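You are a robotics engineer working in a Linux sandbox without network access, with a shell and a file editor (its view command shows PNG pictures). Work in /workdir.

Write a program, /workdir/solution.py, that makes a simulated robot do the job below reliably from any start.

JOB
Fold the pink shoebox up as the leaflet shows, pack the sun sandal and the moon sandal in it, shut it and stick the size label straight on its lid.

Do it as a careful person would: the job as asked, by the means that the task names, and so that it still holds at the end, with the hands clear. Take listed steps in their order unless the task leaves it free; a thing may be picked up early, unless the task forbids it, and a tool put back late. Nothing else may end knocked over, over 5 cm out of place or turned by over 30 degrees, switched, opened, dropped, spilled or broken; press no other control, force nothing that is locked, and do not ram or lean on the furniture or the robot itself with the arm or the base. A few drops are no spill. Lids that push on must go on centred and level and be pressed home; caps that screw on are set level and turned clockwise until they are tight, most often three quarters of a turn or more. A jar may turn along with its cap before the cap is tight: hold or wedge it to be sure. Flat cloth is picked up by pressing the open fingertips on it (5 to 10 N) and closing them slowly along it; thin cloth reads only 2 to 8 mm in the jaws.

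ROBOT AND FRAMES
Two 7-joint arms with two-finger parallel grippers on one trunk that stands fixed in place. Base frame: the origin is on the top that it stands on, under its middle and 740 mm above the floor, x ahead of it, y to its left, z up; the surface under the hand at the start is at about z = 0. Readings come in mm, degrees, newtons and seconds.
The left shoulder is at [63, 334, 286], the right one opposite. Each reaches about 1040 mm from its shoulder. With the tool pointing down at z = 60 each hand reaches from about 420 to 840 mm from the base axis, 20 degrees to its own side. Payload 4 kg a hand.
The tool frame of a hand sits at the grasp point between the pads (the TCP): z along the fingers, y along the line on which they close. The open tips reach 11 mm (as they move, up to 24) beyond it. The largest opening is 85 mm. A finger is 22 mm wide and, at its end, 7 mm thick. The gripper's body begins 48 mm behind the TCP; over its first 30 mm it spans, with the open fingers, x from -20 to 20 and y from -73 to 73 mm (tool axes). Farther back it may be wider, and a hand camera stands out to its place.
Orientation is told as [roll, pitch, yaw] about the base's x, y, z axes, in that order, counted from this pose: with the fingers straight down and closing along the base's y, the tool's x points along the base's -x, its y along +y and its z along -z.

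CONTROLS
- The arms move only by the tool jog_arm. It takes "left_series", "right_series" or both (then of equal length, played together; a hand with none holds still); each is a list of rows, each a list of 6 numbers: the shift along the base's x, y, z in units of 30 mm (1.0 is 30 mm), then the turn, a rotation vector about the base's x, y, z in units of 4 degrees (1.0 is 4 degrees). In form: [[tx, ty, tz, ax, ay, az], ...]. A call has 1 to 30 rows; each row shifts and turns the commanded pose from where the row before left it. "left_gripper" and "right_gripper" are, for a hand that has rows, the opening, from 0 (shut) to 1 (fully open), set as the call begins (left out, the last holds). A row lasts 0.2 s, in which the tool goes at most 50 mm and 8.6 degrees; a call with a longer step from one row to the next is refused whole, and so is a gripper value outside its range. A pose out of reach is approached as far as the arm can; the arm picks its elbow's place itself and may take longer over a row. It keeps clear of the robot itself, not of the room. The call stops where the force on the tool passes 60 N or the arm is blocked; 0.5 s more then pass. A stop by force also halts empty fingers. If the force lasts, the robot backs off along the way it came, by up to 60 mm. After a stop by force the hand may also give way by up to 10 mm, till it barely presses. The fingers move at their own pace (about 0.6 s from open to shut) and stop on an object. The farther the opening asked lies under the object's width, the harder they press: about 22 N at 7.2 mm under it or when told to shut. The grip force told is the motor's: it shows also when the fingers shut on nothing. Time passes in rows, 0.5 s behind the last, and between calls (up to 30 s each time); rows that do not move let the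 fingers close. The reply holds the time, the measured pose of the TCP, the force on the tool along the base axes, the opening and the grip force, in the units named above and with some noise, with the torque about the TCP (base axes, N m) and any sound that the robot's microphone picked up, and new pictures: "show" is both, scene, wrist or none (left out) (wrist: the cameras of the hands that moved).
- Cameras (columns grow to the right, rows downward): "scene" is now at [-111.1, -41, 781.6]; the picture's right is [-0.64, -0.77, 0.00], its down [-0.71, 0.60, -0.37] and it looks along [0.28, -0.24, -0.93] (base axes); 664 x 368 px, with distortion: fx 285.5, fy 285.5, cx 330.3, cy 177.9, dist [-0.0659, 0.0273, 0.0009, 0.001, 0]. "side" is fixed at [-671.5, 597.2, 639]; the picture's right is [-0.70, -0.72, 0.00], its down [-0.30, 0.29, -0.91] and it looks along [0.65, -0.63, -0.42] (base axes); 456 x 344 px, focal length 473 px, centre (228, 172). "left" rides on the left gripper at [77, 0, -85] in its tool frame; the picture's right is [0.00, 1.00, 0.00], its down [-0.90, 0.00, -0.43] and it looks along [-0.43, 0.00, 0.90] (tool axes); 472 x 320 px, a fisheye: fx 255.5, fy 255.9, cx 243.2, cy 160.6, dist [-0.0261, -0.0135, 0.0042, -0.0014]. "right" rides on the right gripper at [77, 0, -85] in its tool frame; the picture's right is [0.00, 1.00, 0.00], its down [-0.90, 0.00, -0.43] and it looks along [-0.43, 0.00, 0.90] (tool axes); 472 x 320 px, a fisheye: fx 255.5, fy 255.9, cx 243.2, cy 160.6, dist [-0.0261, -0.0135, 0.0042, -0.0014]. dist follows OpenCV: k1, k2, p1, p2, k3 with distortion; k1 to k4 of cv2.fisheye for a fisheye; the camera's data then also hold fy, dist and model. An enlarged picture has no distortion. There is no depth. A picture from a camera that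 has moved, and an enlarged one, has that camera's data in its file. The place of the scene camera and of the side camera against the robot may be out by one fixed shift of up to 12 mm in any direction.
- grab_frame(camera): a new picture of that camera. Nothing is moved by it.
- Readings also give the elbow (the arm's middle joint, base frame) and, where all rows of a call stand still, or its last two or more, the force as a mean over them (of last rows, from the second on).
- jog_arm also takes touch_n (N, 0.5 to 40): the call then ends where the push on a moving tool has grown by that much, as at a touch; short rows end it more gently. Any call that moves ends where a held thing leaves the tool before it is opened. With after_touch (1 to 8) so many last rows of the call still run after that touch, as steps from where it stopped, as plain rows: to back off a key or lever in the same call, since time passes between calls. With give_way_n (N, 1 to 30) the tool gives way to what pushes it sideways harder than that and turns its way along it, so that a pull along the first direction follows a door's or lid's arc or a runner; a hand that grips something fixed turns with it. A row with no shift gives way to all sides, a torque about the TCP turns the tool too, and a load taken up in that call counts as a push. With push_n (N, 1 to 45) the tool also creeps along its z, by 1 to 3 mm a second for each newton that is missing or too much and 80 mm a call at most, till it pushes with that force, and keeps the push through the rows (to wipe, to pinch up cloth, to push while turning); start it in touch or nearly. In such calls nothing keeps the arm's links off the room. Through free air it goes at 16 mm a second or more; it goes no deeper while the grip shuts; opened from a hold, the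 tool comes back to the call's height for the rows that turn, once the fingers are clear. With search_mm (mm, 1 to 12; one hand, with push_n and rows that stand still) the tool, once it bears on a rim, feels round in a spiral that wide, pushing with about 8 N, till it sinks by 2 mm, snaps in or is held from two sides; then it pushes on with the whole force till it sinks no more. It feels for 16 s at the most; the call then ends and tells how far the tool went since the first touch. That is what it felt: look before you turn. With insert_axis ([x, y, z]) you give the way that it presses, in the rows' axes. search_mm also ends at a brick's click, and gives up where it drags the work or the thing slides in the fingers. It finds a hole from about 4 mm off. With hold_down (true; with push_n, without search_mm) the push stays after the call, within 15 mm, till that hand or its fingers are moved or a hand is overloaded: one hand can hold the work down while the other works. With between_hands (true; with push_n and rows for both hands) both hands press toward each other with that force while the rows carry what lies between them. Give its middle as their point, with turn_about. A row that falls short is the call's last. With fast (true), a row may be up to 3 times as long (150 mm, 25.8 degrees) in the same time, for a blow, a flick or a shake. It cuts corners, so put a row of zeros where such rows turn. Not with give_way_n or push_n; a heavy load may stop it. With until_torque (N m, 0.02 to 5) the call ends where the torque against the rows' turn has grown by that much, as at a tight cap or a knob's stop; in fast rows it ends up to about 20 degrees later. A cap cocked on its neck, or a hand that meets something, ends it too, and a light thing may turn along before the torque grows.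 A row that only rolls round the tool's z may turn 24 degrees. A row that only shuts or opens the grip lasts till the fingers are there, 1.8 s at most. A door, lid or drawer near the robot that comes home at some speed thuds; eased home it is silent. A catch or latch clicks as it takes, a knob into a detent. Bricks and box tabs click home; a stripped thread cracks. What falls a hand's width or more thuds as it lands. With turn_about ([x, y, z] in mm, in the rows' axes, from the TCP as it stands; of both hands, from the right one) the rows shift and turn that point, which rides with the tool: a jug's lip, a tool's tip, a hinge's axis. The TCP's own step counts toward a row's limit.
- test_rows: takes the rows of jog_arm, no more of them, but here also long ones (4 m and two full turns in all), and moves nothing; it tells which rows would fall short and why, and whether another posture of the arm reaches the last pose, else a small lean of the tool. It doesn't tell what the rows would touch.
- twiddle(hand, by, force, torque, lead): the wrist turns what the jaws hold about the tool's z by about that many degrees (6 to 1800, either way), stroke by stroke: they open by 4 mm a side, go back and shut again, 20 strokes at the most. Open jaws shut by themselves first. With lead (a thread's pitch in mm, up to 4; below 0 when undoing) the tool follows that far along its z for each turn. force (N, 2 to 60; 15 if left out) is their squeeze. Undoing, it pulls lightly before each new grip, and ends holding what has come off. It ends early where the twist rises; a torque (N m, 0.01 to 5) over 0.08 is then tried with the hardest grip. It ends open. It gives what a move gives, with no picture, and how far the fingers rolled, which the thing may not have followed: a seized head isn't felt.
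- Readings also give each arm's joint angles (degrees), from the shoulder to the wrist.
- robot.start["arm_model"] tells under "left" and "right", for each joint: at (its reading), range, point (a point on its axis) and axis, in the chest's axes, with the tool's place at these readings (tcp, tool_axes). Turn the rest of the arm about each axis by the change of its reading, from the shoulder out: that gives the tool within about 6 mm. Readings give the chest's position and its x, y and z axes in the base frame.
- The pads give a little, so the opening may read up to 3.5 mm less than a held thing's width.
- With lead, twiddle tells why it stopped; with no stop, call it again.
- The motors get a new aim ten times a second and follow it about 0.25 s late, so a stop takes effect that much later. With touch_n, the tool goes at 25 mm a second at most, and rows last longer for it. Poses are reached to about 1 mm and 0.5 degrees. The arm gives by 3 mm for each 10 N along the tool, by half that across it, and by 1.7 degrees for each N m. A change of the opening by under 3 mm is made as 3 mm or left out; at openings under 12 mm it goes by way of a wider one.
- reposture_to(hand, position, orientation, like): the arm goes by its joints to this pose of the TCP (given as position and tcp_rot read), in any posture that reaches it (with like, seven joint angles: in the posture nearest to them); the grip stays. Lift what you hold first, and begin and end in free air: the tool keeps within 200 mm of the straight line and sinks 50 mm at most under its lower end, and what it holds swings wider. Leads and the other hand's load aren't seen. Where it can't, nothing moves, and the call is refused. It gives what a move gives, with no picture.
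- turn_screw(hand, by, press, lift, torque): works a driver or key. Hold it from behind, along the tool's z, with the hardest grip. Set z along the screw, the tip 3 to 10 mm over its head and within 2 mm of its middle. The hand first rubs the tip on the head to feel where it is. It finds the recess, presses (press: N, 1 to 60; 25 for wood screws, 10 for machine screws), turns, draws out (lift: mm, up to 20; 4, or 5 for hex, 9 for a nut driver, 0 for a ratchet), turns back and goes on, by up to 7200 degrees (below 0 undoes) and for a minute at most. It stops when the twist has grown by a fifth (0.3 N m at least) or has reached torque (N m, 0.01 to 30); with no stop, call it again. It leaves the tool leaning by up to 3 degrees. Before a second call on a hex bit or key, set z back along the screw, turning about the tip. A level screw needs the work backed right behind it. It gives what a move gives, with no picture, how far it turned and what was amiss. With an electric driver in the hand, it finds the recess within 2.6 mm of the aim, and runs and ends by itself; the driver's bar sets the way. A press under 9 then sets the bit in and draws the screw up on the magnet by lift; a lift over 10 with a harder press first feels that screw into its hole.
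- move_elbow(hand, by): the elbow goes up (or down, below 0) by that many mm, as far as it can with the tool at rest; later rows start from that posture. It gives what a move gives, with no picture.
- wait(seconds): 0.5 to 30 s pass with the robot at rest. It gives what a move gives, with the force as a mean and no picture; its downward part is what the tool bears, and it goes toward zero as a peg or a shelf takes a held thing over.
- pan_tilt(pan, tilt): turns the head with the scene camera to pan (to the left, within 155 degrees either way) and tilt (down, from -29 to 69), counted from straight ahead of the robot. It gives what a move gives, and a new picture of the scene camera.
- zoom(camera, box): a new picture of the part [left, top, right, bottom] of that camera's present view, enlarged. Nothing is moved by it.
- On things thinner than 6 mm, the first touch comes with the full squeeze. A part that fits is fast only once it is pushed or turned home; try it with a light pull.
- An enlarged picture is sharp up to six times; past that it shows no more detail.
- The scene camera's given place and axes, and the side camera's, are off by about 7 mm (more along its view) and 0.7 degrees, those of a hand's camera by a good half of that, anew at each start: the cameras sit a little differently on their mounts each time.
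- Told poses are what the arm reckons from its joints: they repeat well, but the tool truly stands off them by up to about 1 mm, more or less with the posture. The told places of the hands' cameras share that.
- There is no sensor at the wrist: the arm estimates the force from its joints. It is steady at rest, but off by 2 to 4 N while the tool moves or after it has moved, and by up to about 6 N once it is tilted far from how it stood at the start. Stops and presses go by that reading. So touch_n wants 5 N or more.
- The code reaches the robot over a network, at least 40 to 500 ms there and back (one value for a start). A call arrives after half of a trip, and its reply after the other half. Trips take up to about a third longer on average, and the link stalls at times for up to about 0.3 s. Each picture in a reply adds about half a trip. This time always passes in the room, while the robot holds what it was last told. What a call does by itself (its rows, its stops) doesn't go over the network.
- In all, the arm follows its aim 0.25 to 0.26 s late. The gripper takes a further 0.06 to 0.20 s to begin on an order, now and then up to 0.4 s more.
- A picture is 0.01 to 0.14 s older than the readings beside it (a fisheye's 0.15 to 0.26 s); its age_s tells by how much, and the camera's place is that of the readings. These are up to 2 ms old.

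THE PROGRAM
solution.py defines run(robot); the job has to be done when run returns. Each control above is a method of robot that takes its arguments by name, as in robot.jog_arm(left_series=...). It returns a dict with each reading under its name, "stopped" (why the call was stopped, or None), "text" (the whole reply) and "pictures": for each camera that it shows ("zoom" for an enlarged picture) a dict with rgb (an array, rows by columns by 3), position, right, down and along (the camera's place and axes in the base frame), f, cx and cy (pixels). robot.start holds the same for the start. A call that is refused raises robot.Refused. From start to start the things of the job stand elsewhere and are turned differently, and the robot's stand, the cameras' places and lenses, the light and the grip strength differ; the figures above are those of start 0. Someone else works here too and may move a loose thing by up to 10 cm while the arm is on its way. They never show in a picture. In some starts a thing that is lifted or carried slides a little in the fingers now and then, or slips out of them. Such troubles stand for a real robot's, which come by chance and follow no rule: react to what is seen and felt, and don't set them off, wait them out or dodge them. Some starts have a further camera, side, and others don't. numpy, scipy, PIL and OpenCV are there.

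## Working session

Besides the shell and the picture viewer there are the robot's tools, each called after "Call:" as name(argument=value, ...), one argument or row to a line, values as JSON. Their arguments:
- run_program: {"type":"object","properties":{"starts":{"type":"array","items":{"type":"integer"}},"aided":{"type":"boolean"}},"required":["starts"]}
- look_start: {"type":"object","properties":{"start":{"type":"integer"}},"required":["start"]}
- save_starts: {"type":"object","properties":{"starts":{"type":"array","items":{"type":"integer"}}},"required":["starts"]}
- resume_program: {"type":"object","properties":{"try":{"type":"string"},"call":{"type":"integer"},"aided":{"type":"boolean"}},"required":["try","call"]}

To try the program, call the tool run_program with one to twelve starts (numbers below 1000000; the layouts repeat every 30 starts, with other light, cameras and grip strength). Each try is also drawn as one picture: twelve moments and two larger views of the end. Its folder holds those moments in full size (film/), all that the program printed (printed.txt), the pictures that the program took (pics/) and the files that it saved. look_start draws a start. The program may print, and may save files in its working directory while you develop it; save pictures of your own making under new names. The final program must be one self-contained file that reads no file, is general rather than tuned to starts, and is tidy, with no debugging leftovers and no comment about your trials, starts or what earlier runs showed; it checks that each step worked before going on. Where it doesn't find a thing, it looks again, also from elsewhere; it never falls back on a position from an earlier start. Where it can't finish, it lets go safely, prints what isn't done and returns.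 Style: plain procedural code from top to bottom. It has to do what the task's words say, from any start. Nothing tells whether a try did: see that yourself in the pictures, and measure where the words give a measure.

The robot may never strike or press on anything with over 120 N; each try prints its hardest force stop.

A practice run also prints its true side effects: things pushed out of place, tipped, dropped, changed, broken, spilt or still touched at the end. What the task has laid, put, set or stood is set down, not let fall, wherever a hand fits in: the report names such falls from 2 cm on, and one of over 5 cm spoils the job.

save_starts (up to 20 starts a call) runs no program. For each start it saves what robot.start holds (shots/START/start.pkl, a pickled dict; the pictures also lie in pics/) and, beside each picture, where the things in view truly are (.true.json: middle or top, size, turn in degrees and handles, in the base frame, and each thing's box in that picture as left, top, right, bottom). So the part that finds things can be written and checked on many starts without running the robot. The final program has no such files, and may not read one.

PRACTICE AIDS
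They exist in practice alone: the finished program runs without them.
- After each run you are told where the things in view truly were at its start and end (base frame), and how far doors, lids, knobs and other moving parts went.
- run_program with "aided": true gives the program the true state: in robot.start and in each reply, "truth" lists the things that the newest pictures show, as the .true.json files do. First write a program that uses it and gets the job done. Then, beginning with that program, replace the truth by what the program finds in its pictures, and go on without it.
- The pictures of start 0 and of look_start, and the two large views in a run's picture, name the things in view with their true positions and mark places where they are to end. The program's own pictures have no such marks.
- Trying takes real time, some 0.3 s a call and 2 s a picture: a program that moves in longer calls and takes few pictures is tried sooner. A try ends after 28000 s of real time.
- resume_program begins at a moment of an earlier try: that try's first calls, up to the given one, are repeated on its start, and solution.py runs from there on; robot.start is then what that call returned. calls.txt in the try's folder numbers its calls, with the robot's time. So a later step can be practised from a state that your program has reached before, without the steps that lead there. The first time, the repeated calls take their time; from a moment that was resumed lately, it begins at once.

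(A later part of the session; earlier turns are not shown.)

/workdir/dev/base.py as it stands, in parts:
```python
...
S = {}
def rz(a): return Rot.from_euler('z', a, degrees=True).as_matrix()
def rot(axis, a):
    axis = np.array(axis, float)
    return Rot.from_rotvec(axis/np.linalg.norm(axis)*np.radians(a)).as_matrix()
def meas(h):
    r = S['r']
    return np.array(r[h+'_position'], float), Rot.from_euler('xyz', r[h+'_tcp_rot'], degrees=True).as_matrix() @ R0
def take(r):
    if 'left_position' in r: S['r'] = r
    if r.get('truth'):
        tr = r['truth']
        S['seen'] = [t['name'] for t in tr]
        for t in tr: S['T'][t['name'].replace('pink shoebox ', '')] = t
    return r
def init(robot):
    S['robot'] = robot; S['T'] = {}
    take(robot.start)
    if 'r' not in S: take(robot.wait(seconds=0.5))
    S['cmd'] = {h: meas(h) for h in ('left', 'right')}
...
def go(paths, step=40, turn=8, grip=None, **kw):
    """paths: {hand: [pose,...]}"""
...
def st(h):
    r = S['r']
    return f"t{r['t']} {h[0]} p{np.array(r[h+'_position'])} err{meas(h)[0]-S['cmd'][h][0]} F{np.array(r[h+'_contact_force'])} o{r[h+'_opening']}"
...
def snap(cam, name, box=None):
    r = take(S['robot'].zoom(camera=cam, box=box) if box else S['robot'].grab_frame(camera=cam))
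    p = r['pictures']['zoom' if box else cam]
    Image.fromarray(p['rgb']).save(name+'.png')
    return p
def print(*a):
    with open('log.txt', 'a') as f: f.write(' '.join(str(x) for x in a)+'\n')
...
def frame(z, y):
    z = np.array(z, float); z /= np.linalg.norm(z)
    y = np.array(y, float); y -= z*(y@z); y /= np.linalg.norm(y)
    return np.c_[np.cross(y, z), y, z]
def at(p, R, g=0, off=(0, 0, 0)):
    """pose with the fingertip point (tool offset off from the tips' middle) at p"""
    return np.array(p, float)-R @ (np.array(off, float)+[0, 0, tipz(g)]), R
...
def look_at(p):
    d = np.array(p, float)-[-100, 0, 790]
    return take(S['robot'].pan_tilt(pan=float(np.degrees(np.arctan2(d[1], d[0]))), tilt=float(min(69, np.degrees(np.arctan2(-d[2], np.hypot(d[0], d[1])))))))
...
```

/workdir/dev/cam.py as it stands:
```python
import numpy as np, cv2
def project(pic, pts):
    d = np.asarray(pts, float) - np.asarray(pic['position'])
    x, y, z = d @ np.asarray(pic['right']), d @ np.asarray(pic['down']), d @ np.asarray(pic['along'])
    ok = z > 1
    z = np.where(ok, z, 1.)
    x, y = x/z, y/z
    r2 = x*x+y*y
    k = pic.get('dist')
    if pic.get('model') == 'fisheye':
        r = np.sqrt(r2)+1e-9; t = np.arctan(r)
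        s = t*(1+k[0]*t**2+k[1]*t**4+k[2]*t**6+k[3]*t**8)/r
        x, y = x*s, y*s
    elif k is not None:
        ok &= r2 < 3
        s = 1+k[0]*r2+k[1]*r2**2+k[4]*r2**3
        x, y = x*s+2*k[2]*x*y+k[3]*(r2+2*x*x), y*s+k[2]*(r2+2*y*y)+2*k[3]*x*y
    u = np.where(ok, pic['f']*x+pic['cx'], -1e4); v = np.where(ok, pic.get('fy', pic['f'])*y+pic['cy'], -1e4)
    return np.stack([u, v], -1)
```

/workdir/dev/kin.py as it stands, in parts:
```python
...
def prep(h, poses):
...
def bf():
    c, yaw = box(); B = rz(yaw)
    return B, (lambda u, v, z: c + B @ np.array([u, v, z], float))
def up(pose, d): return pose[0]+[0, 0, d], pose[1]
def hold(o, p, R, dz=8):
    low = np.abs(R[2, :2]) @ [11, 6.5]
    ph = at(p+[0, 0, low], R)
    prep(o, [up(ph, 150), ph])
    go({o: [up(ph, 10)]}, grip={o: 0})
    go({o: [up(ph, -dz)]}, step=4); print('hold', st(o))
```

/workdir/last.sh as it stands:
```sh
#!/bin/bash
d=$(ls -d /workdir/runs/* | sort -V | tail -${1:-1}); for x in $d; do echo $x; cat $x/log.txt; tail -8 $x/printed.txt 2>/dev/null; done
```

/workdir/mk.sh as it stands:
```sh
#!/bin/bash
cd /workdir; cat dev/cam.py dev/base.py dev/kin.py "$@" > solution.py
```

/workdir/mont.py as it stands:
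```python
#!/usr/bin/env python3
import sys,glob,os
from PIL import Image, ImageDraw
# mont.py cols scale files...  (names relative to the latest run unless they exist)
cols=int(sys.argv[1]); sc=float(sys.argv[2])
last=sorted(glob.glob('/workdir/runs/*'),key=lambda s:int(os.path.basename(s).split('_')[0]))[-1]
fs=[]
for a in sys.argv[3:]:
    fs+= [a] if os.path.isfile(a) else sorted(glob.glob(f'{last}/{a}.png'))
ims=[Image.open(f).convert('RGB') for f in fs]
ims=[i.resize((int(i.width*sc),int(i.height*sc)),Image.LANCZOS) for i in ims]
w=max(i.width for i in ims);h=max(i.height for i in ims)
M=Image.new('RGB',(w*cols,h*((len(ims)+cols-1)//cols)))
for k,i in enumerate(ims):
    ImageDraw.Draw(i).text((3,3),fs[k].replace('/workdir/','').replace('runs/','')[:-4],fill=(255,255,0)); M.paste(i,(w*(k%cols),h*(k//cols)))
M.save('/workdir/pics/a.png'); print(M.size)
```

Call:
run_program(
  starts=[3],
  aided=true,
)

```text
start 3: the program ran to its end; ended at 37 s after 21 calls; force stops 0; side effects: tb box lid is still touched; picture: runs/016_start3/film.png
truly, at the start (base frame, mm): pink shoebox middle [306.0, 490.0, 1.0], turned 173.0 degrees; sun sandal middle [332.0, 55.0, 14.0], turned -19.0 degrees; pink shoebox inside top [305.0, 486.0, 2.0], turned 173.0 degrees; moon sandal middle [38.0, 145.0, 14.0], turned -13.0 degrees; size label middle [299.0, 723.0, 75.0], turned 101.0 degrees; label feeder middle [263.0, 716.0, 38.0], turned 101.0 degrees; pink shoebox right front ear middle [206.0, 596.0, 1.0], turned to -0.0 degrees (shut 90.0, open 0.0); pink shoebox right wall top middle [148.0, 510.0, 1.0], turned to 0.0 degrees (shut 90.0, open 0.0); pink shoebox right outer wall middle [185.0, 506.0, 1.0], turned to -0.0 degrees (shut 90.0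, open 0.0); pink shoebox right inner wall middle [113.0, 515.0, 1.0], turned to 0.0 degrees (shut 90.0, open 0.0); pink shoebox front wall middle [318.0, 583.0, 1.0], turned to 0.0 degrees (shut 90.0, open 0.0); pink shoebox tuck flap middle [271.0, 216.0, 1.0], turned to -0.0 degrees (shut 90.0, open 0.0); pink shoebox left lid wing middle [387.0, 290.0, 1.0], turned to 0.0 degrees (shut 90.0, open 0.0); pink shoebox right back ear middle [182.0, 413.0, 1.0], turned to 0.0 degrees (shut 90.0, open 0.0); pink shoebox lid middle [282.0, 304.0, 1.0], turned to 0.0 degrees (shut 90.0, open 0.0); pink shoebox left front ear middle [430.0, 567.0, 1.0], turned to -0.0 degrees (shut 90.0, open 0.0)
truly, at the end (base frame, mm): pink shoebox middle [307.0, 497.0, 1.0], turned 173.0 degrees; sun sandal middle [332.0, 55.0, 14.0], turned -19.0 degrees; pink shoebox inside top [307.0, 493.0, 2.0], turned 173.0 degrees; moon sandal middle [38.0, 145.0, 14.0], turned -13.0 degrees; size label middle [299.0, 723.0, 75.0], turned 101.0 degrees; pink shoebox lid middle [283.0, 312.0, 1.0], turned to 0.1 degrees (shut 90.0, open 0.0); pink shoebox back wall middle [295.0, 404.0, 1.0], turned to -0.0 degrees (shut 90.0, open 0.0); pink shoebox tuck flap middle [272.0, 223.0, 1.0], turned to -0.0 degrees (shut 90.0, open 0.0); pink shoebox left lid wing middle [388.0, 297.0, 1.0], turned to 0.2 degrees (shut 90.0, open 0.0); pink shoebox right lid wing middle [178.0, 324.0, 1.0], turned to 0.2 degrees (shut 90.0, open 0.0); pink shoebox left back ear middle [407.0, 391.0, 1.0], turned to 0.1 degrees (shut 90.0, open 0.0); pink shoebox right back ear middle [183.0, 420.0, 1.0], turned to 0.1 degrees (shut 90.0, open 0.0); pink shoebox left outer wall middle [429.0, 482.0, 1.0], turned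 to 0.0 degrees (shut 90.0, open 0.0); pink shoebox right outer wall middle [186.0, 513.0, 1.0], turned to -0.0 degrees (shut 90.0, open 0.0); pink shoebox left wall top middle [465.0, 477.0, 1.0], turned to -0.0 degrees (shut 90.0, open 0.0); pink shoebox right wall top middle [150.0, 518.0, 1.0], turned to 0.0 degrees (shut 90.0, open 0.0)
truly, parts that move: pink shoebox right front ear turns from 90 (shut) to 0 (open) degrees: -0 at the start, -0 to -0 on the way, 0 at the end; pink shoebox right wall top turns from 90 (shut) to 0 (open) degrees: 0 at the start, 0 to 0 on the way, 0 at the end; pink shoebox right outer wall turns from 90 (shut) to 0 (open) degrees: -0 at the start, -0 to -0 on the way, -0 at the end; pink shoebox right inner wall turns from 90 (shut) to 0 (open) degrees: 0 at the start, 0 to 0 on the way, 0 at the end; pink shoebox front wall turns from 90 (shut) to 0 (open) degrees: 0 at the start, 0 to 0 on the way, 0 at the end; pink shoebox tuck flap turns from 90 (shut) to 0 (open) degrees: -0 at the start, -0.3 to 0.2 on the way, -0 at the end; pink shoebox left lid wing turns from 90 (shut) to 0 (open) degrees: 0 at the start, 0 to 0.2 on the way, 0.2 at the end; pink shoebox right back ear turns from 90 (shut) to 0 (open) degrees: 0 at the start, 0 to 0.1 on the way, 0.1 at the end
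```

```bash
cd /workdir; ./last.sh
```

```text
/workdir/runs/016_start3
prep right 73.0 [ 51.   44.  -30.   81.7  23.5  60.5  86.9] [51.  44.  30.  81.7 23.5 60.5 86.9]
  got [ 51.   45.1 -30.4  80.8  24.4  60.8  86.3] t3.0 r p[264.6 170.  124. ] err[-0.4 -0.2 -0.2] F[ 3.1  1.6 -1.8] o85.2
tuck flap din 3 dup 2 t5.8 r p[267.2 183.5  25. ] err[ 0.3 -0.5  1.8] F[ 1.8 -1.5  2. ] o0.0 box[307.0, 495.0, 1.0] y173.0 t0 
  z 3 exp 3 now -0.3 [276.0, 254.0, 1.0] t6.9 r p[267.2 190.4  26.9] err[-0.5  0.3 -0.3] F[ 1.4  1.  -3.9] o0.0
  z 7 exp 6 now -0.3 [276.0, 254.0, 1.0] t8.0 r p[268.  196.3  30.5] err[-0.5 -0.  -0.7] F[ 2.  -1.2 -3.6] o0.0
  off -0.3
prep left 27.0 [-56.   11.2 -30.  128.3 -15.4  55.1 133.2] [ 56.   39.2  30.  137.7  15.4  55.1 133.2]
  got [-54.9  12.  -28.3 127.5 -15.2  55.2 133.6] t22.0 l p[289.8 357.3 178.6] err[-0.   0.3  0. ] F[-0.1  1.3 -0.2] o85.2
hold t25.1 l p[290.1 357.4  28.1] err[0.3 0.4 1.5] F[-0.1 -0.1  6.7] o0.0
tuck flap din 1 dup 2 t27.6 r p[268.4 188.3  25.4] err[ 0.9 -0.8  2.2] F[ 0.9 -2.   2.4] o0.0 box[307.0, 497.0, 1.0] y173.0 t0 
  z 3 exp 3 now -0.0 [276.0, 254.0, 1.0] t28.6 r p[267.8 191.   26.7] err[ 0.1 -0.1 -0.5] F[ 1.2 -0.3 -4.3] o0.0
  z 7 exp 6 now -0.0 [276.0, 254.0, 1.0] t29.8 r p[268.3 193.3  31.2] err[ 0.3 -0.1 -0. ] F[ 2.6 -1.4 -3.3] o0.0
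  off -0.0
t31.6 l p[290.1 357.4  27.8] err[0.3 0.4 5.2] F[-0.2 -0.8 16.5] o0.0
tuck flap din 0.5 dup 2 t33.9 r p[267.6 187.1  25.3] err[ 0.3 -1.   2.1] F[ 1.1 -4.3  1.9] o0.0 box[307.0, 497.0, 1.0] y173.0 t0 
  z 3 exp 3 now -0.0 [276.0, 254.0, 1.0] t35.0 r p[267.  189.2  26.5] err[-0.5  0.1 -0.7] F[ 2.  -1.  -3.9] o0.0
  z 7 exp 6 now -0.0 [276.0, 254.0, 1.0] t36.1 r p[267.9 190.2  30.9] err[ 0.2 -0.2 -0.3] F[ 0.2  0.3 -3. ] o0.0
  off -0.0
```

```bash
cd /workdir; cat > dev/e1.py <<'EOF'
def trial(h, name, L, din, dup, n, per=2, first=6, face='outer', tilt=0, shift=0, z0=-1):
    T = S['T'][name]; pv = np.array(T['pivot']); pv[2] = 0
    ax = np.array(T['axis']); out = np.array(T['centre'])-pv; out[2] = 0; out -= ax*(out@ax); out /= np.linalg.norm(out)
    pv = pv+ax*shift
    zz = np.array([0, 0, -1.])*np.cos(np.radians(tilt))-out*np.sin(np.radians(tilt))
    g = 0; th = 13
    if face == 'outer': R = frame(zz, -out); off = (0, 6.5, 0)
    if face == 'narrow':
        R = frame(zz, ax); th = 22
        if R[:, 0]@out > 0: R = R@rz(180)
        off = (11, 0, 0)
    if face == 'inner': R = frame(zz, -out); g = 50; off = (0, -25, 0); th = 6.5
    def pt(r, z): return at(pv+out*r+[0, 0, z+th*max(0, np.sin(np.radians(tilt)))], R, g, off)
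    if Rot.from_matrix(S['cmd'][h][1].T@R).magnitude() > 0.5 or np.linalg.norm(S['cmd'][h][0]-pt(L, 0)[0]) > 150:
        go({h: [up(S['cmd'][h], 80)]}); prep(h, [pt(L+8, 100)])
    go({h: [pt(L+8, 12)]}, grip={h: g})
    go({h: [pt(L+8, z0), pt(L-first, z0)]}, step=5, show='wrist'); print(name, face, tilt, 'din', din, 'dup', dup, st(h), S['T'][name]['now'], S['T'][name]['pivot'])
    for k in range(0, n, per):
        ps = []
        for j in range(k+1, k+per+1):
            z = z0+dup*j; ps.append(pt(np.sqrt(L*L-z*z)-first-din*j, z))
        go({h: ps}, show='wrist'); print('  z', z, 'exp', round(np.degrees(np.arcsin(z/L))), 'now', S['T'][name]['now'], S['T'][name]['pivot'], st(h))
        if z > 6 and S['T'][name]['now'] < 1: break
    go({h: [(S['cmd'][h][0]+out*30+[0, 0, 20*(g > 0)], R)]}, show='wrist'); print('  off', S['T'][name]['now'])
    return S['T'][name]['now'] > 3
def run(robot):
    init(robot)
    h = 'right'; o = 'left'
    for hh, name, L, sh in ((h, 'tuck flap', 62, 0), (o, 'front wall', 67, 45)):
        for face, tilt in (('outer', 5), ('narrow', 0), ('narrow', 3), ('inner', 5)):
            if trial(hh, name, L, 2, 2, 8, face=face, tilt=tilt, shift=sh, first=4): break
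        go({hh: [up(S['cmd'][hh], 80)]}, show='both')
EOF
./mk.sh dev/e1.py
```

```text
(no output)
```

Call:
run_program(
  starts=[3],
  aided=true,
)

```text
start 3: the program ran to its end; ended at 89 s after 54 calls; force stops 0; side effects: none; picture: runs/017_start3/film.png
truly, at the start (base frame, mm): pink shoebox middle [306.0, 490.0, 1.0], turned 173.0 degrees; sun sandal middle [332.0, 55.0, 14.0], turned -19.0 degrees; pink shoebox inside top [305.0, 486.0, 2.0], turned 173.0 degrees; moon sandal middle [38.0, 145.0, 14.0], turned -13.0 degrees; size label middle [299.0, 723.0, 75.0], turned 101.0 degrees; label feeder middle [263.0, 716.0, 38.0], turned 101.0 degrees; pink shoebox right front ear middle [206.0, 596.0, 1.0], turned to -0.0 degrees (shut 90.0, open 0.0); pink shoebox right wall top middle [148.0, 510.0, 1.0], turned to 0.0 degrees (shut 90.0, open 0.0); pink shoebox right outer wall middle [185.0, 506.0, 1.0], turned to -0.0 degrees (shut 90.0, open 0.0); pink shoebox right inner wall middle [113.0, 515.0, 1.0], turned to 0.0 degrees (shut 90.0, open 0.0); pink shoebox front wall middle [318.0, 583.0, 1.0], turned to 0.0 degrees (shut 90.0, open 0.0); pink shoebox tuck flap middle [271.0, 216.0, 1.0], turned to -0.0 degrees (shut 90.0, open 0.0); pink shoebox left lid wing middle [387.0, 290.0, 1.0], turned to 0.0 degrees (shut 90.0, open 0.0); pink shoebox right back ear middle [182.0, 413.0, 1.0], turned to 0.0 degrees (shut 90.0, open 0.0); pink shoebox lid middle [282.0, 304.0, 1.0], turned to 0.0 degrees (shut 90.0, open 0.0); pink shoebox left front ear middle [430.0, 567.0, 1.0], turned to -0.0 degrees (shut 90.0, open 0.0)
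truly, at the end (base frame, mm): pink shoebox middle [302.0, 476.0, 1.0], turned 171.0 degrees; sun sandal middle [332.0, 55.0, 14.0], turned -19.0 degrees; pink shoebox inside top [301.0, 472.0, 2.0], turned 171.0 degrees; moon sandal middle [38.0, 145.0, 14.0], turned -13.0 degrees; size label middle [299.0, 723.0, 75.0], turned 101.0 degrees; pink shoebox tuck flap middle [259.0, 203.0, 1.0], turned to -0.2 degrees (shut 90.0, open 0.0); pink shoebox front wall middle [317.0, 569.0, 1.0], turned to -0.0 degrees (shut 90.0, open 0.0); pink shoebox left front ear middle [428.0, 550.0, 1.0], turned to 0.1 degrees (shut 90.0, open 0.0); pink shoebox lid middle [273.0, 292.0, 1.0], turned to 0.1 degrees (shut 90.0, open 0.0); pink shoebox left lid wing middle [378.0, 274.0, 1.0], turned to 0.0 degrees (shut 90.0, open 0.0); label feeder middle [263.0, 716.0, 38.0], turned 101.0 degrees; pink shoebox right lid wing middle [168.0, 307.0, 1.0], turned to 0.0 degrees (shut 90.0, open 0.0); pink shoebox left outer wall middle [423.0, 457.0, 1.0], turned to -0.0 degrees (shut 90.0, open 0.0); pink shoebox right front ear middle [205.0, 585.0, 1.0], turned to 0.0 degrees (shut 90.0, open 0.0); pink shoebox left wall top middle [459.0, 452.0, 1.0], turned to 0.0 degrees (shut 90.0, open 0.0); pink shoebox back wall middle [288.0, 383.0, 1.0], turned to -0.0 degrees (shut 90.0, open 0.0)
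truly, parts that move: pink shoebox right front ear turns from 90 (shut) to 0 (open) degrees: -0 at the start, -0 to -0 on the way, 0 at the end; pink shoebox right wall top turns from 90 (shut) to 0 (open) degrees: 0 at the start, 0 to 0 on the way, -0 at the end; pink shoebox right outer wall turns from 90 (shut) to 0 (open) degrees: -0 at the start, -0 to -0 on the way, -0 at the end; pink shoebox right inner wall turns from 90 (shut) to 0 (open) degrees: 0 at the start, 0 to 0 on the way, 0 at the end; pink shoebox front wall turns from 90 (shut) to 0 (open) degrees: 0 at the start, -0.1 to 0 on the way, -0 at the end; pink shoebox tuck flap turns from 90 (shut) to 0 (open) degrees: -0 at the start, -0.2 to -0 on the way, -0.2 at the end; pink shoebox left lid wing turns from 90 (shut) to 0 (open) degrees: 0 at the start, 0 to 0 on the way, 0 at the end; pink shoebox right back ear turns from 90 (shut) to 0 (open) degrees: 0 at the start, 0 to 0 on the way, 0 at the end
```

```bash
cd /workdir; ./last.sh | grep -v -e prep -e got
```

```text
/workdir/runs/017_start3
tuck flap outer 5 din 2 dup 2 t7.1 r p[266.1 180.   25.1] err[-0.2  0.   1.4] F[ 1.8 -0.9 -0.6] o0.0 -0.2 [275.0, 249.0, 1.0]
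  z 3 exp 3 now -0.2 [275.0, 249.0, 1.0] t8.2 r p[266.3 183.9  27.7] err[-0.6 -0.1  0. ] F[ 0.7 -0.1 -3.3] o0.0
  z 7 exp 6 now -0.2 [275.0, 249.0, 1.0] t9.3 r p[267.5 188.1  32.1] err[ 0.1 -0.2  0.4] F[-1.6  1.6 -4. ] o0.0
  off -0.2
tuck flap narrow 0 din 2 dup 2 t18.9 r p[266.  180.1  23.8] err[-0.  -0.5  0.6] F[ 0.2 -3.   0.8] o0.0 -0.2 [275.0, 254.0, 1.0]
  z 3 exp 3 now -0.2 [276.0, 257.0, 1.0] t20.0 r p[266.4 184.8  27.6] err[-0.1  0.2  0.4] F[-0.3  0.5 -4.4] o0.0
  z 7 exp 6 now -0.2 [276.0, 257.0, 1.0] t21.1 r p[267.1 189.4  31.5] err[-0.   0.5  0.3] F[ 0.1  2.5 -3.8] o0.0
  off -0.2
tuck flap narrow 3 din 2 dup 2 t24.8 r p[266.8 187.3  24.5] err[-0.  -0.   0.7] F[-0.7 -2.5  0.6] o0.0 -0.2 [276.0, 262.0, 1.0]
  z 3 exp 3 now -0.2 [277.0, 263.0, 1.0] t25.9 r p[267.1 191.8  27.7] err[-0.3  0.4 -0.1] F[ 1.4 -0.4 -3.7] o0.0
  z 7 exp 6 now -0.2 [277.0, 263.0, 1.0] t26.9 r p[267.7 195.6  31.9] err[-0.2 -0.1  0.1] F[ 0.4  0.6 -4.2] o0.0
  off -0.2
tuck flap inner 5 din 2 dup 2 t36.5 r p[273.  228.3  25.2] err[ 0.5 -0.1  2.4] F[ 1.1 -0.9  1. ] o50.0 -0.2 [277.0, 264.0, 1.0]
  z 3 exp 3 now -0.2 [277.0, 264.0, 1.0] t37.6 r p[272.3 232.4  26.6] err[-0.7  0.  -0.2] F[ 0.8  0.7 -2.7] o50.0
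  z 7 exp 6 now -0.2 [277.0, 264.0, 1.0] t38.7 r p[273.  237.1  31.2] err[-0.5  0.4  0.4] F[ 1.   1.7 -3.7] o50.0
  off -0.2
front wall outer 5 din 2 dup 2 t53.1 l p[369.  615.   25.8] err[1.1 0.9 2.1] F[0.4 1.5 5. ] o0.0 -0.1 [315.0, 557.0, 1.0]
  z 3 exp 3 now -0.1 [314.0, 555.0, 1.0] t54.2 l p[367.2 610.1  28. ] err[-0.1  0.   0.3] F[ 0.3 -0.3  0.6] o0.0
  z 7 exp 6 now -0.1 [314.0, 555.0, 1.0] t55.4 l p[367.1 605.7  31.7] err[ 0.3 -0.1  0. ] F[ 0.1 -0.5  0.2] o0.0
  off -0.1
front wall narrow 0 din 2 dup 2 t65.6 l p[369.3 622.1  24. ] err[0.4 0.1 0.8] F[-0.2  2.7  3.8] o0.0 -0.0 [314.0, 550.0, 1.0]
  z 3 exp 3 now -0.0 [313.0, 547.0, 1.0] t66.8 l p[368.4 618.3  27.2] err[ 0.1  0.4 -0. ] F[-1.4  0.3  1.3] o0.0
  z 7 exp 6 now -0.0 [313.0, 547.0, 1.0] t67.9 l p[367.6 613.6  31.7] err[-0.1 -0.1  0.5] F[-0.1 -0.2  1.7] o0.0
  off -0.0
front wall narrow 3 din 2 dup 2 t71.5 l p[367.5 615.1  24.4] err[-0.6 -0.1  0.6] F[-0.1  0.8  1. ] o0.0 -0.0 [313.0, 542.0, 1.0]
  z 3 exp 3 now -0.0 [312.0, 541.0, 1.0] t72.6 l p[367.5 610.8  27.6] err[-0.  -0.4 -0.2] F[1.7 0.9 0.5] o0.0
  z 7 exp 6 now -0.0 [312.0, 541.0, 1.0] t73.8 l p[366.8 606.6  32.6] err[-0.1 -0.3  0.8] F[0.7 0.1 1. ] o0.0
  off -0.0
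front wall inner 5 din 2 dup 2 t84.2 l p[362.4 574.2  23.6] err[-0.1  0.5  0.8] F[2.  3.1 1.8] o50.0 -0.1 [312.0, 537.0, 1.0]
  z 3 exp 3 now -0.0 [311.0, 536.0, 1.0] t85.3 l p[361.8 569.6  27. ] err[-0.1 -0.1  0.2] F[ 0.8  2.1 -0.1] o49.6
  z 7 exp 6 now -0.0 [311.0, 536.0, 1.0] t86.4 l p[361.3 565.2  30.5] err[ 0.  -0.3 -0.3] F[0.8 2.  0.9] o49.6
  off -0.0
```

```bash
cd /workdir; python3 - <<'EOF'
s=open('dev/e1.py').read()
s=s[:s.index('def run')]+'''def run(robot):
    init(robot)
    h = 'right'; o = 'left'
    B, P = bf()
    hold(o, P(0, 150, 2), frame(B @ [0, 0.4, -1], B @ [1, 0, 0]), 5)
    for face, tilt, first, din, dup in (('narrow', 0, 3, 1, 2), ('narrow', -3, 3, 1, 2), ('narrow', 3, 3, 1, 2), ('outer', 3, 6, 1, 2), ('inner', 5, 5, 1, 2), ('narrow', 0, 5, 3, 6)):
        if trial(h, 'tuck flap', 62, din, dup, 12 if dup < 3 else 4, face=face, tilt=tilt, first=first): break
'''
open('dev/e1.py','w').write(s)
EOF
./mk.sh dev/e1.py
```

```text
(no output)
```

Call:
run_program(
  starts=[3],
  aided=true,
)

```text
start 3: the program ran to its end; ended at 45 s after 23 calls; force stops 0; side effects: tb box lid is still touched; picture: runs/018_start3/film.png
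truly, at the start (base frame, mm): pink shoebox middle [306.0, 490.0, 1.0], turned 173.0 degrees; sun sandal middle [332.0, 55.0, 14.0], turned -19.0 degrees; pink shoebox inside top [305.0, 486.0, 2.0], turned 173.0 degrees; moon sandal middle [38.0, 145.0, 14.0], turned -13.0 degrees; size label middle [299.0, 723.0, 75.0], turned 101.0 degrees; label feeder middle [263.0, 716.0, 38.0], turned 101.0 degrees; pink shoebox right front ear middle [206.0, 596.0, 1.0], turned to -0.0 degrees (shut 90.0, open 0.0); pink shoebox right wall top middle [148.0, 510.0, 1.0], turned to 0.0 degrees (shut 90.0, open 0.0); pink shoebox right outer wall middle [185.0, 506.0, 1.0], turned to -0.0 degrees (shut 90.0, open 0.0); pink shoebox right inner wall middle [113.0, 515.0, 1.0], turned to 0.0 degrees (shut 90.0, open 0.0); pink shoebox front wall middle [318.0, 583.0, 1.0], turned to 0.0 degrees (shut 90.0, open 0.0); pink shoebox tuck flap middle [271.0, 216.0, 1.0], turned to -0.0 degrees (shut 90.0, open 0.0); pink shoebox left lid wing middle [387.0, 290.0, 1.0], turned to 0.0 degrees (shut 90.0, open 0.0); pink shoebox right back ear middle [182.0, 413.0, 1.0], turned to 0.0 degrees (shut 90.0, open 0.0); pink shoebox lid middle [282.0, 304.0, 1.0], turned to 0.0 degrees (shut 90.0, open 0.0); pink shoebox left front ear middle [430.0, 567.0, 1.0], turned to -0.0 degrees (shut 90.0, open 0.0)
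truly, at the end (base frame, mm): pink shoebox middle [309.0, 502.0, 1.0], turned 173.0 degrees; sun sandal middle [332.0, 55.0, 14.0], turned -19.0 degrees; pink shoebox inside top [309.0, 498.0, 2.0], turned 173.0 degrees; moon sandal middle [38.0, 145.0, 14.0], turned -13.0 degrees; size label middle [299.0, 723.0, 75.0], turned 101.0 degrees; pink shoebox lid middle [285.0, 316.0, 1.0], turned to 0.1 degrees (shut 90.0, open 0.0); pink shoebox back wall middle [297.0, 408.0, 1.0], turned to -0.0 degrees (shut 90.0, open 0.0); pink shoebox tuck flap middle [273.0, 228.0, 4.0], turned to 5.3 degrees (shut 90.0, open 0.0); pink shoebox left lid wing middle [390.0, 301.0, 1.0], turned to 0.2 degrees (shut 90.0, open 0.0); pink shoebox right lid wing middle [180.0, 329.0, 1.0], turned to 0.2 degrees (shut 90.0, open 0.0); pink shoebox left back ear middle [409.0, 395.0, 1.0], turned to 0.1 degrees (shut 90.0, open 0.0); pink shoebox right back ear middle [185.0, 425.0, 1.0], turned to 0.1 degrees (shut 90.0, open 0.0); pink shoebox left outer wall middle [431.0, 486.0, 1.0], turned to 0.0 degrees (shut 90.0, open 0.0); pink shoebox right outer wall middle [188.0, 518.0, 1.0], turned to 0.0 degrees (shut 90.0, open 0.0); pink shoebox left wall top middle [467.0, 481.0, 1.0], turned to -0.0 degrees (shut 90.0, open 0.0); pink shoebox right wall top middle [152.0, 522.0, 1.0], turned to -0.0 degrees (shut 90.0, open 0.0)
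truly, parts that move: pink shoebox right front ear turns from 90 (shut) to 0 (open) degrees: -0 at the start, -0 to -0 on the way, -0 at the end; pink shoebox right wall top turns from 90 (shut) to 0 (open) degrees: 0 at the start, 0 to 0 on the way, -0 at the end; pink shoebox right outer wall turns from 90 (shut) to 0 (open) degrees: -0 at the start, -0 to -0 on the way, 0 at the end; pink shoebox right inner wall turns from 90 (shut) to 0 (open) degrees: 0 at the start, 0 to 0 on the way, 0 at the end; pink shoebox front wall turns from 90 (shut) to 0 (open) degrees: 0 at the start, 0 to 0 on the way, 0 at the end; pink shoebox tuck flap turns from 90 (shut) to 0 (open) degrees: -0 at the start, -0 to 22.9 on the way, 5.3 at the end; pink shoebox left lid wing turns from 90 (shut) to 0 (open) degrees: 0 at the start, 0 to 0.2 on the way, 0.2 at the end; pink shoebox right back ear turns from 90 (shut) to 0 (open) degrees: 0 at the start, 0 to 0.1 on the way, 0.1 at the end
```

```bash
cd /workdir; ./last.sh | grep -v -e prep -e got
```

```text
/workdir/runs/018_start3
hold t15.8 l p[288.8 350.1  27.6] err[-0.   0.1  4. ] F[-1.1 -0.1 16.6] o0.0
tuck flap narrow 0 din 1 dup 2 t26.6 r p[266.1 172.8  23.9] err[ 0.2 -3.8  0.7] F[-0.1 -8.2  3.3] o0.0 -0.0 [275.0, 246.0, 1.0]
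  z 3 exp 3 now 0.4 [274.0, 247.0, 1.0] t27.7 r p[266.  173.9  24.6] err[-0.2 -4.8 -2.6] F[-0.5 -8.8 -1.7] o0.0
  z 7 exp 6 now 3.8 [274.0, 248.0, 1.0] t28.9 r p[265.7 174.7  28.6] err[-0.8 -6.3 -2.6] F[-0.3 -8.4 -3.3] o0.0
  z 11 exp 10 now 7.3 [275.0, 249.0, 1.0] t29.9 r p[266.3 176.3  32.3] err[-0.5 -7.2 -2.9] F[  0.6 -10.2  -3.8] o0.0
  z 15 exp 14 now 10.5 [275.0, 250.0, 1.0] t31.0 r p[266.8 178.1  35.6] err[-0.4 -8.3 -3.6] F[ -2.1 -10.9  -2.4] o0.0
  z 19 exp 18 now 14.9 [276.0, 251.0, 1.0] t32.1 r p[267.6 180.8  40.3] err[ 0.  -8.7 -2.9] F[ -0.9 -11.5  -3.1] o0.0
  z 23 exp 22 now 18.4 [276.0, 253.0, 1.0] t33.2 r p[268.4 183.5  44.1] err[ 0.4 -9.4 -3.1] F[ -0.6 -14.3   0.4] o0.0
  off 2.5
tuck flap narrow -3 din 1 dup 2 t36.9 r p[266.9 179.9  24.6] err[-0.2 -4.   0.8] F[-2.3 -4.8  0.8] o0.0 2.4 [276.0, 252.0, 1.0]
  z 3 exp 3 now 3.0 [276.0, 252.0, 1.0] t38.0 r p[267.2 180.1  25.1] err[-0.1 -5.8 -2.7] F[-1.3 -6.6 -1.3] o0.0
  z 7 exp 6 now 6.3 [276.0, 252.0, 1.0] t39.1 r p[267.  180.5  28.9] err[-0.6 -7.7 -2.9] F[-2.5 -9.3 -1.4] o0.0
  z 11 exp 10 now 9.6 [276.0, 253.0, 1.0] t40.2 r p[267.4 181.8  32.2] err[-0.6 -9.  -3.6] F[  0.4 -12.1  -0.7] o0.0
  z 15 exp 14 now 13.4 [277.0, 255.0, 1.0] t41.3 r p[268.1 184.6  36.7] err[-0.2 -9.  -3.1] F[ -1.  -12.9  -2.6] o0.0
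  z 19 exp 18 now 18.0 [277.0, 257.0, 1.0] t42.5 r p[268.7 188.2  41.4] err[-0.  -8.5 -2.4] F[ -1.7 -13.5   0.4] o0.0
  z 23 exp 22 now 22.9 [277.0, 259.0, 1.0] t43.6 r p[268.9 191.6  46.5] err[-0.3 -8.6 -1.3] F[ -0.8 -13.6   1.4] o0.0
  off 5.3
```

```bash
cd /workdir
python3 dev/maps.py 0 2 4 7 1 5 6 8 3 9 19 20
```

```text
(no output)
```

View /workdir/pics/a.png

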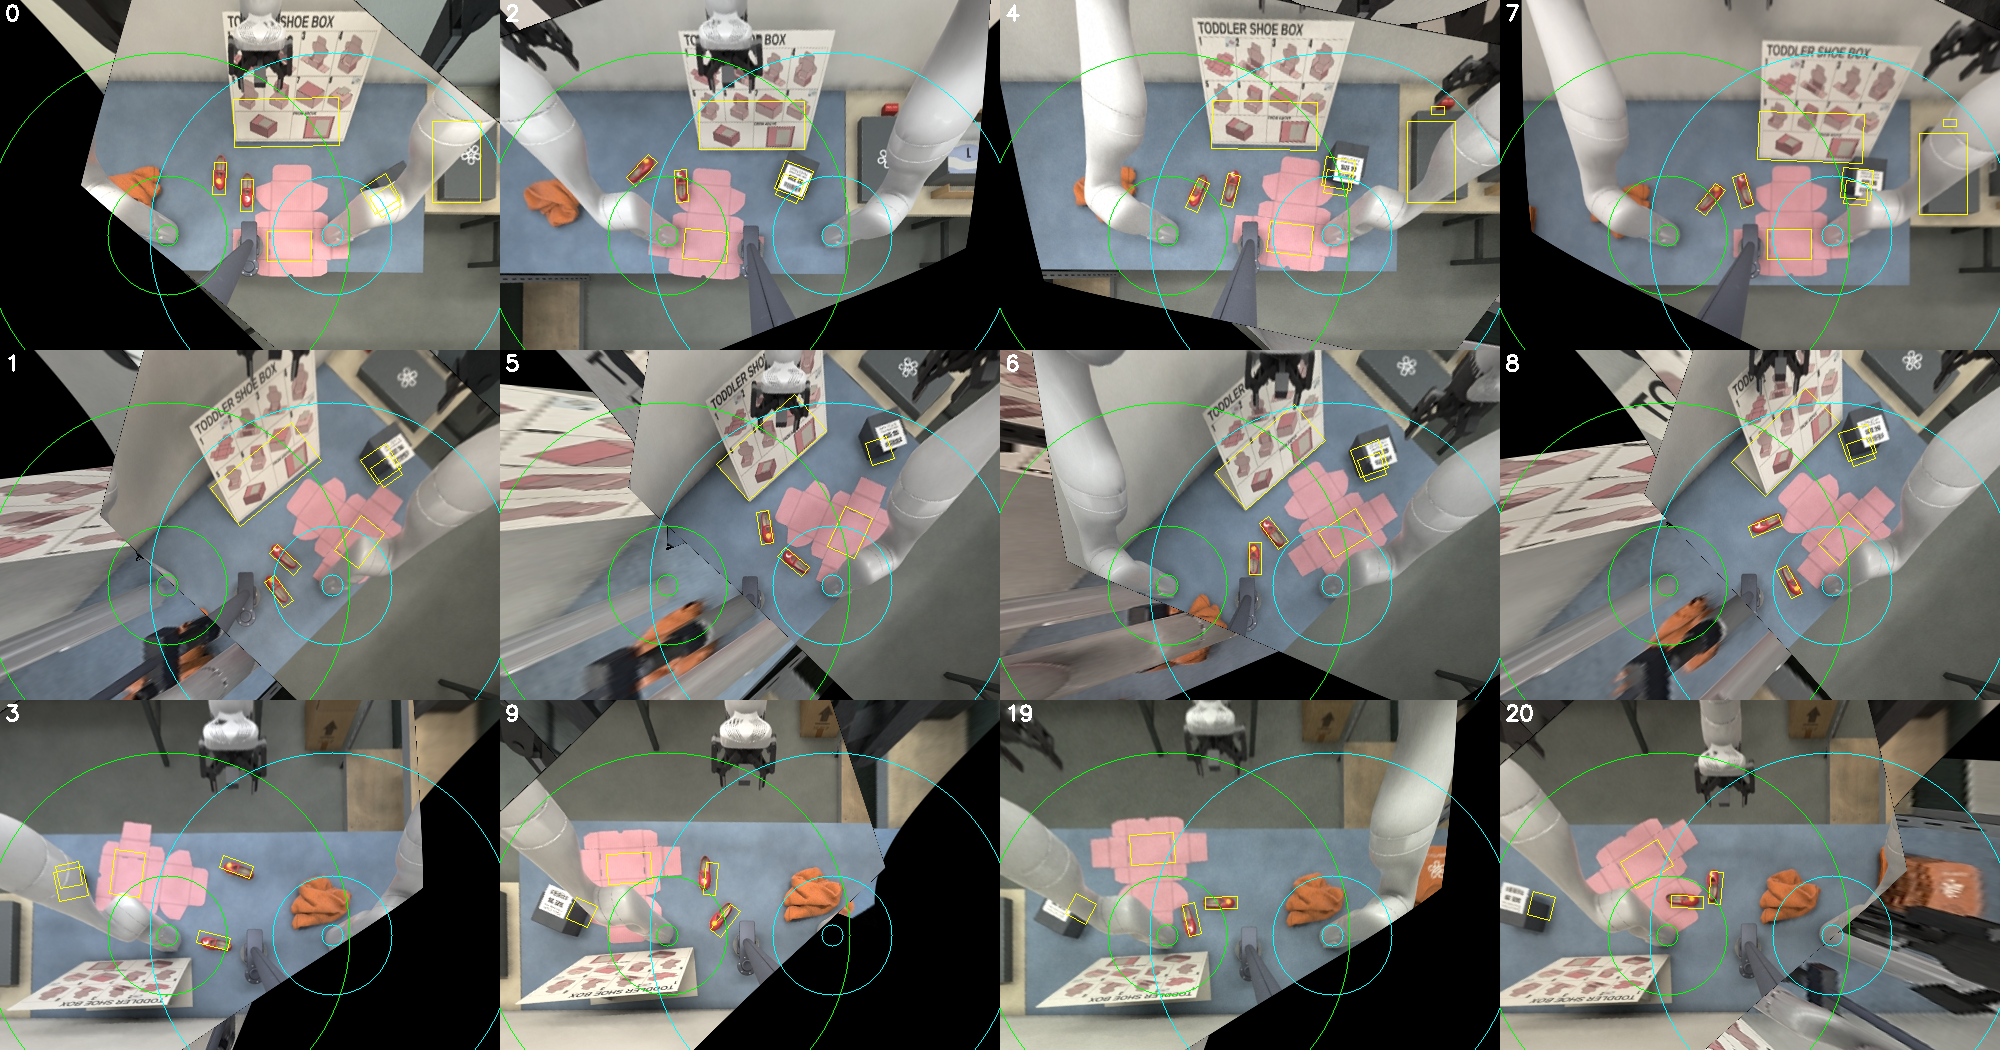

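```bash
cd /workdir; cat > dev/e1.py <<'EOF'
import pickle
def run(robot):
    init(robot)
    h = 'left'
    B, P = bf()
    out = []
    for k, (u, v) in enumerate(((130, -30), (70, 190))):
        x = B @ [0, -1, 0]
        R = frame([0, 0, -1], np.cross([0, 0, -1], x)); R = R @ rot([0, 1, 0], 25.5)
        pose = (P(u, v, 230)-R @ [77, 0, -85], R)
        prep(h, [pose])
        take(robot.wait(seconds=0.5))
        out.append(snap(h, 'o%d' % k, [93, 40, 393, 280]))
    pickle.dump((out, S['T']), open('o.pkl', 'wb'))
    h = 'right'
    r = look_at([400, 0, 400]); S['pic_scene'] = r['pictures']['scene']; out = []
    c = np.array(S['pic_scene']['position']); p = np.array([400., 30, 400]); d = (p-c)/np.linalg.norm(p-c)
    for k, (y, g) in enumerate(((d, 0), (np.cross(d, [0, 1, 0]), 0), (np.cross(d, [0, 1, 0]), 40))):
        R = frame([0, 1, 0], y)
        if k < 2: prep(h, [(p+[0, 100, 0], R)])
        go({h: [S['cmd'][h]]*5}, grip={h: g})
        uv = project(S['pic_scene'], p+[0, -20, 0])
        out.append((snap('scene', 'h%d' % k, [int(uv[0]-90), int(uv[1]-60), int(uv[0]+90), int(uv[1]+60)]), meas(h)))
    pickle.dump(out, open('h.pkl', 'wb'))
EOF
./mk.sh dev/e1.py
```

```text
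(no output)
```

Call:
run_program(
  starts=[3],
  aided=true,
)

```text
start 3: the program crashed; ended at 0 s after 1 calls; force stops 0; side effects: none; picture: runs/019_start3/film.png
truly, at the start (base frame, mm): pink shoebox middle [306.0, 490.0, 1.0], turned 173.0 degrees; sun sandal middle [332.0, 55.0, 14.0], turned -19.0 degrees; pink shoebox inside top [305.0, 486.0, 2.0], turned 173.0 degrees; moon sandal middle [38.0, 145.0, 14.0], turned -13.0 degrees; size label middle [299.0, 723.0, 75.0], turned 101.0 degrees; label feeder middle [263.0, 716.0, 38.0], turned 101.0 degrees; pink shoebox right front ear middle [206.0, 596.0, 1.0], turned to -0.0 degrees (shut 90.0, open 0.0); pink shoebox right wall top middle [148.0, 510.0, 1.0], turned to 0.0 degrees (shut 90.0, open 0.0); pink shoebox right outer wall middle [185.0, 506.0, 1.0], turned to -0.0 degrees (shut 90.0, open 0.0); pink shoebox right inner wall middle [113.0, 515.0, 1.0], turned to 0.0 degrees (shut 90.0, open 0.0); pink shoebox front wall middle [318.0, 583.0, 1.0], turned to 0.0 degrees (shut 90.0, open 0.0); pink shoebox tuck flap middle [271.0, 216.0, 1.0], turned to -0.0 degrees (shut 90.0, open 0.0); pink shoebox left lid wing middle [387.0, 290.0, 1.0], turned to 0.0 degrees (shut 90.0, open 0.0); pink shoebox right back ear middle [182.0, 413.0, 1.0], turned to 0.0 degrees (shut 90.0, open 0.0); pink shoebox lid middle [282.0, 304.0, 1.0], turned to 0.0 degrees (shut 90.0, open 0.0); pink shoebox left front ear middle [430.0, 567.0, 1.0], turned to -0.0 degrees (shut 90.0, open 0.0)
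truly, at the end (base frame, mm): pink shoebox middle [306.0, 490.0, 1.0], turned 173.0 degrees; sun sandal middle [332.0, 55.0, 14.0], turned -19.0 degrees; pink shoebox inside top [305.0, 486.0, 2.0], turned 173.0 degrees; moon sandal middle [38.0, 145.0, 14.0], turned -13.0 degrees; size label middle [299.0, 723.0, 75.0], turned 101.0 degrees; label feeder middle [263.0, 716.0, 38.0], turned 101.0 degrees; pink shoebox right front ear middle [206.0, 596.0, 1.0], turned to -0.0 degrees (shut 90.0, open 0.0); pink shoebox right wall top middle [148.0, 510.0, 1.0], turned to 0.0 degrees (shut 90.0, open 0.0); pink shoebox right outer wall middle [185.0, 506.0, 1.0], turned to -0.0 degrees (shut 90.0, open 0.0); pink shoebox right inner wall middle [113.0, 515.0, 1.0], turned to 0.0 degrees (shut 90.0, open 0.0); pink shoebox front wall middle [318.0, 583.0, 1.0], turned to 0.0 degrees (shut 90.0, open 0.0); pink shoebox tuck flap middle [271.0, 216.0, 1.0], turned to -0.0 degrees (shut 90.0, open 0.0); pink shoebox left lid wing middle [387.0, 290.0, 1.0], turned to 0.0 degrees (shut 90.0, open 0.0); pink shoebox right back ear middle [182.0, 413.0, 1.0], turned to 0.0 degrees (shut 90.0, open 0.0); pink shoebox lid middle [282.0, 304.0, 1.0], turned to 0.0 degrees (shut 90.0, open 0.0); pink shoebox left front ear middle [430.0, 567.0, 1.0], turned to -0.0 degrees (shut 90.0, open 0.0)
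truly, parts that move: pink shoebox right front ear turns from 90 (shut) to 0 (open) degrees: -0 at the start, -0 to -0 on the way, -0 at the end; pink shoebox right wall top turns from 90 (shut) to 0 (open) degrees: 0 at the start, 0 to 0 on the way, 0 at the end; pink shoebox right outer wall turns from 90 (shut) to 0 (open) degrees: -0 at the start, -0 to -0 on the way, -0 at the end; pink shoebox right inner wall turns from 90 (shut) to 0 (open) degrees: 0 at the start, 0 to 0 on the way, 0 at the end; pink shoebox front wall turns from 90 (shut) to 0 (open) degrees: 0 at the start, 0 to 0 on the way, 0 at the end; pink shoebox tuck flap turns from 90 (shut) to 0 (open) degrees: -0 at the start, -0 to -0 on the way, -0 at the end; pink shoebox left lid wing turns from 90 (shut) to 0 (open) degrees: 0 at the start, 0 to 0 on the way, 0 at the end; pink shoebox right back ear turns from 90 (shut) to 0 (open) degrees: 0 at the start, 0 to 0 on the way, 0 at the end
Traceback (most recent call last):
  File "solution.py", line 179, in run
    prep(h, [pose])
    ~~~~^^^^^^^^^^^
  File "solution.py", line 158, in prep
    r = repo(h, poses[0], list(map(float, best[1][0]))); print('  got', joints(h), st(h))
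  File "solution.py", line 109, in repo
    r = take(S['robot'].reposture_to(hand=h, position=list(map(float, pose[0])), orientation=list(map(float, e)), **kw))
             ~~~~~~~~~~~~~~~~~~~~~~~^^^^^^^^^^^^^^^^^^^^^^^^^^^^^^^^^^^^^^^^^^^^^^^^^^^^^^^^^^^^^^^^^^^^^^^^^^^^^^^^^^^
Refused: it found no way there; nothing moved
```

```bash
cd /workdir; ./last.sh | grep -v -e prep -e got; ./mont.py 3 1 'o?' 'h?'
```

```text
/workdir/runs/019_start3
    r = take(S['robot'].reposture_to(hand=h, position=list(map(float, pose[0])), orientation=list(map(float, e)), **kw))
             ~~~~~~~~~~~~~~~~~~~~~~~^^^^^^^^^^^^^^^^^^^^^^^^^^^^^^^^^^^^^^^^^^^^^^^^^^^^^^^^^^^^^^^^^^^^^^^^^^^^^^^^^^^
           ~~~~~~~~~~~~^^
Refused: it found no way there; nothing movedTraceback (most recent call last):
  File "/workdir/./mont.py", line 12, in <module>
    w=max(i.width for i in ims);h=max(i.height for i in ims)
ValueError: max() iterable argument is empty
```

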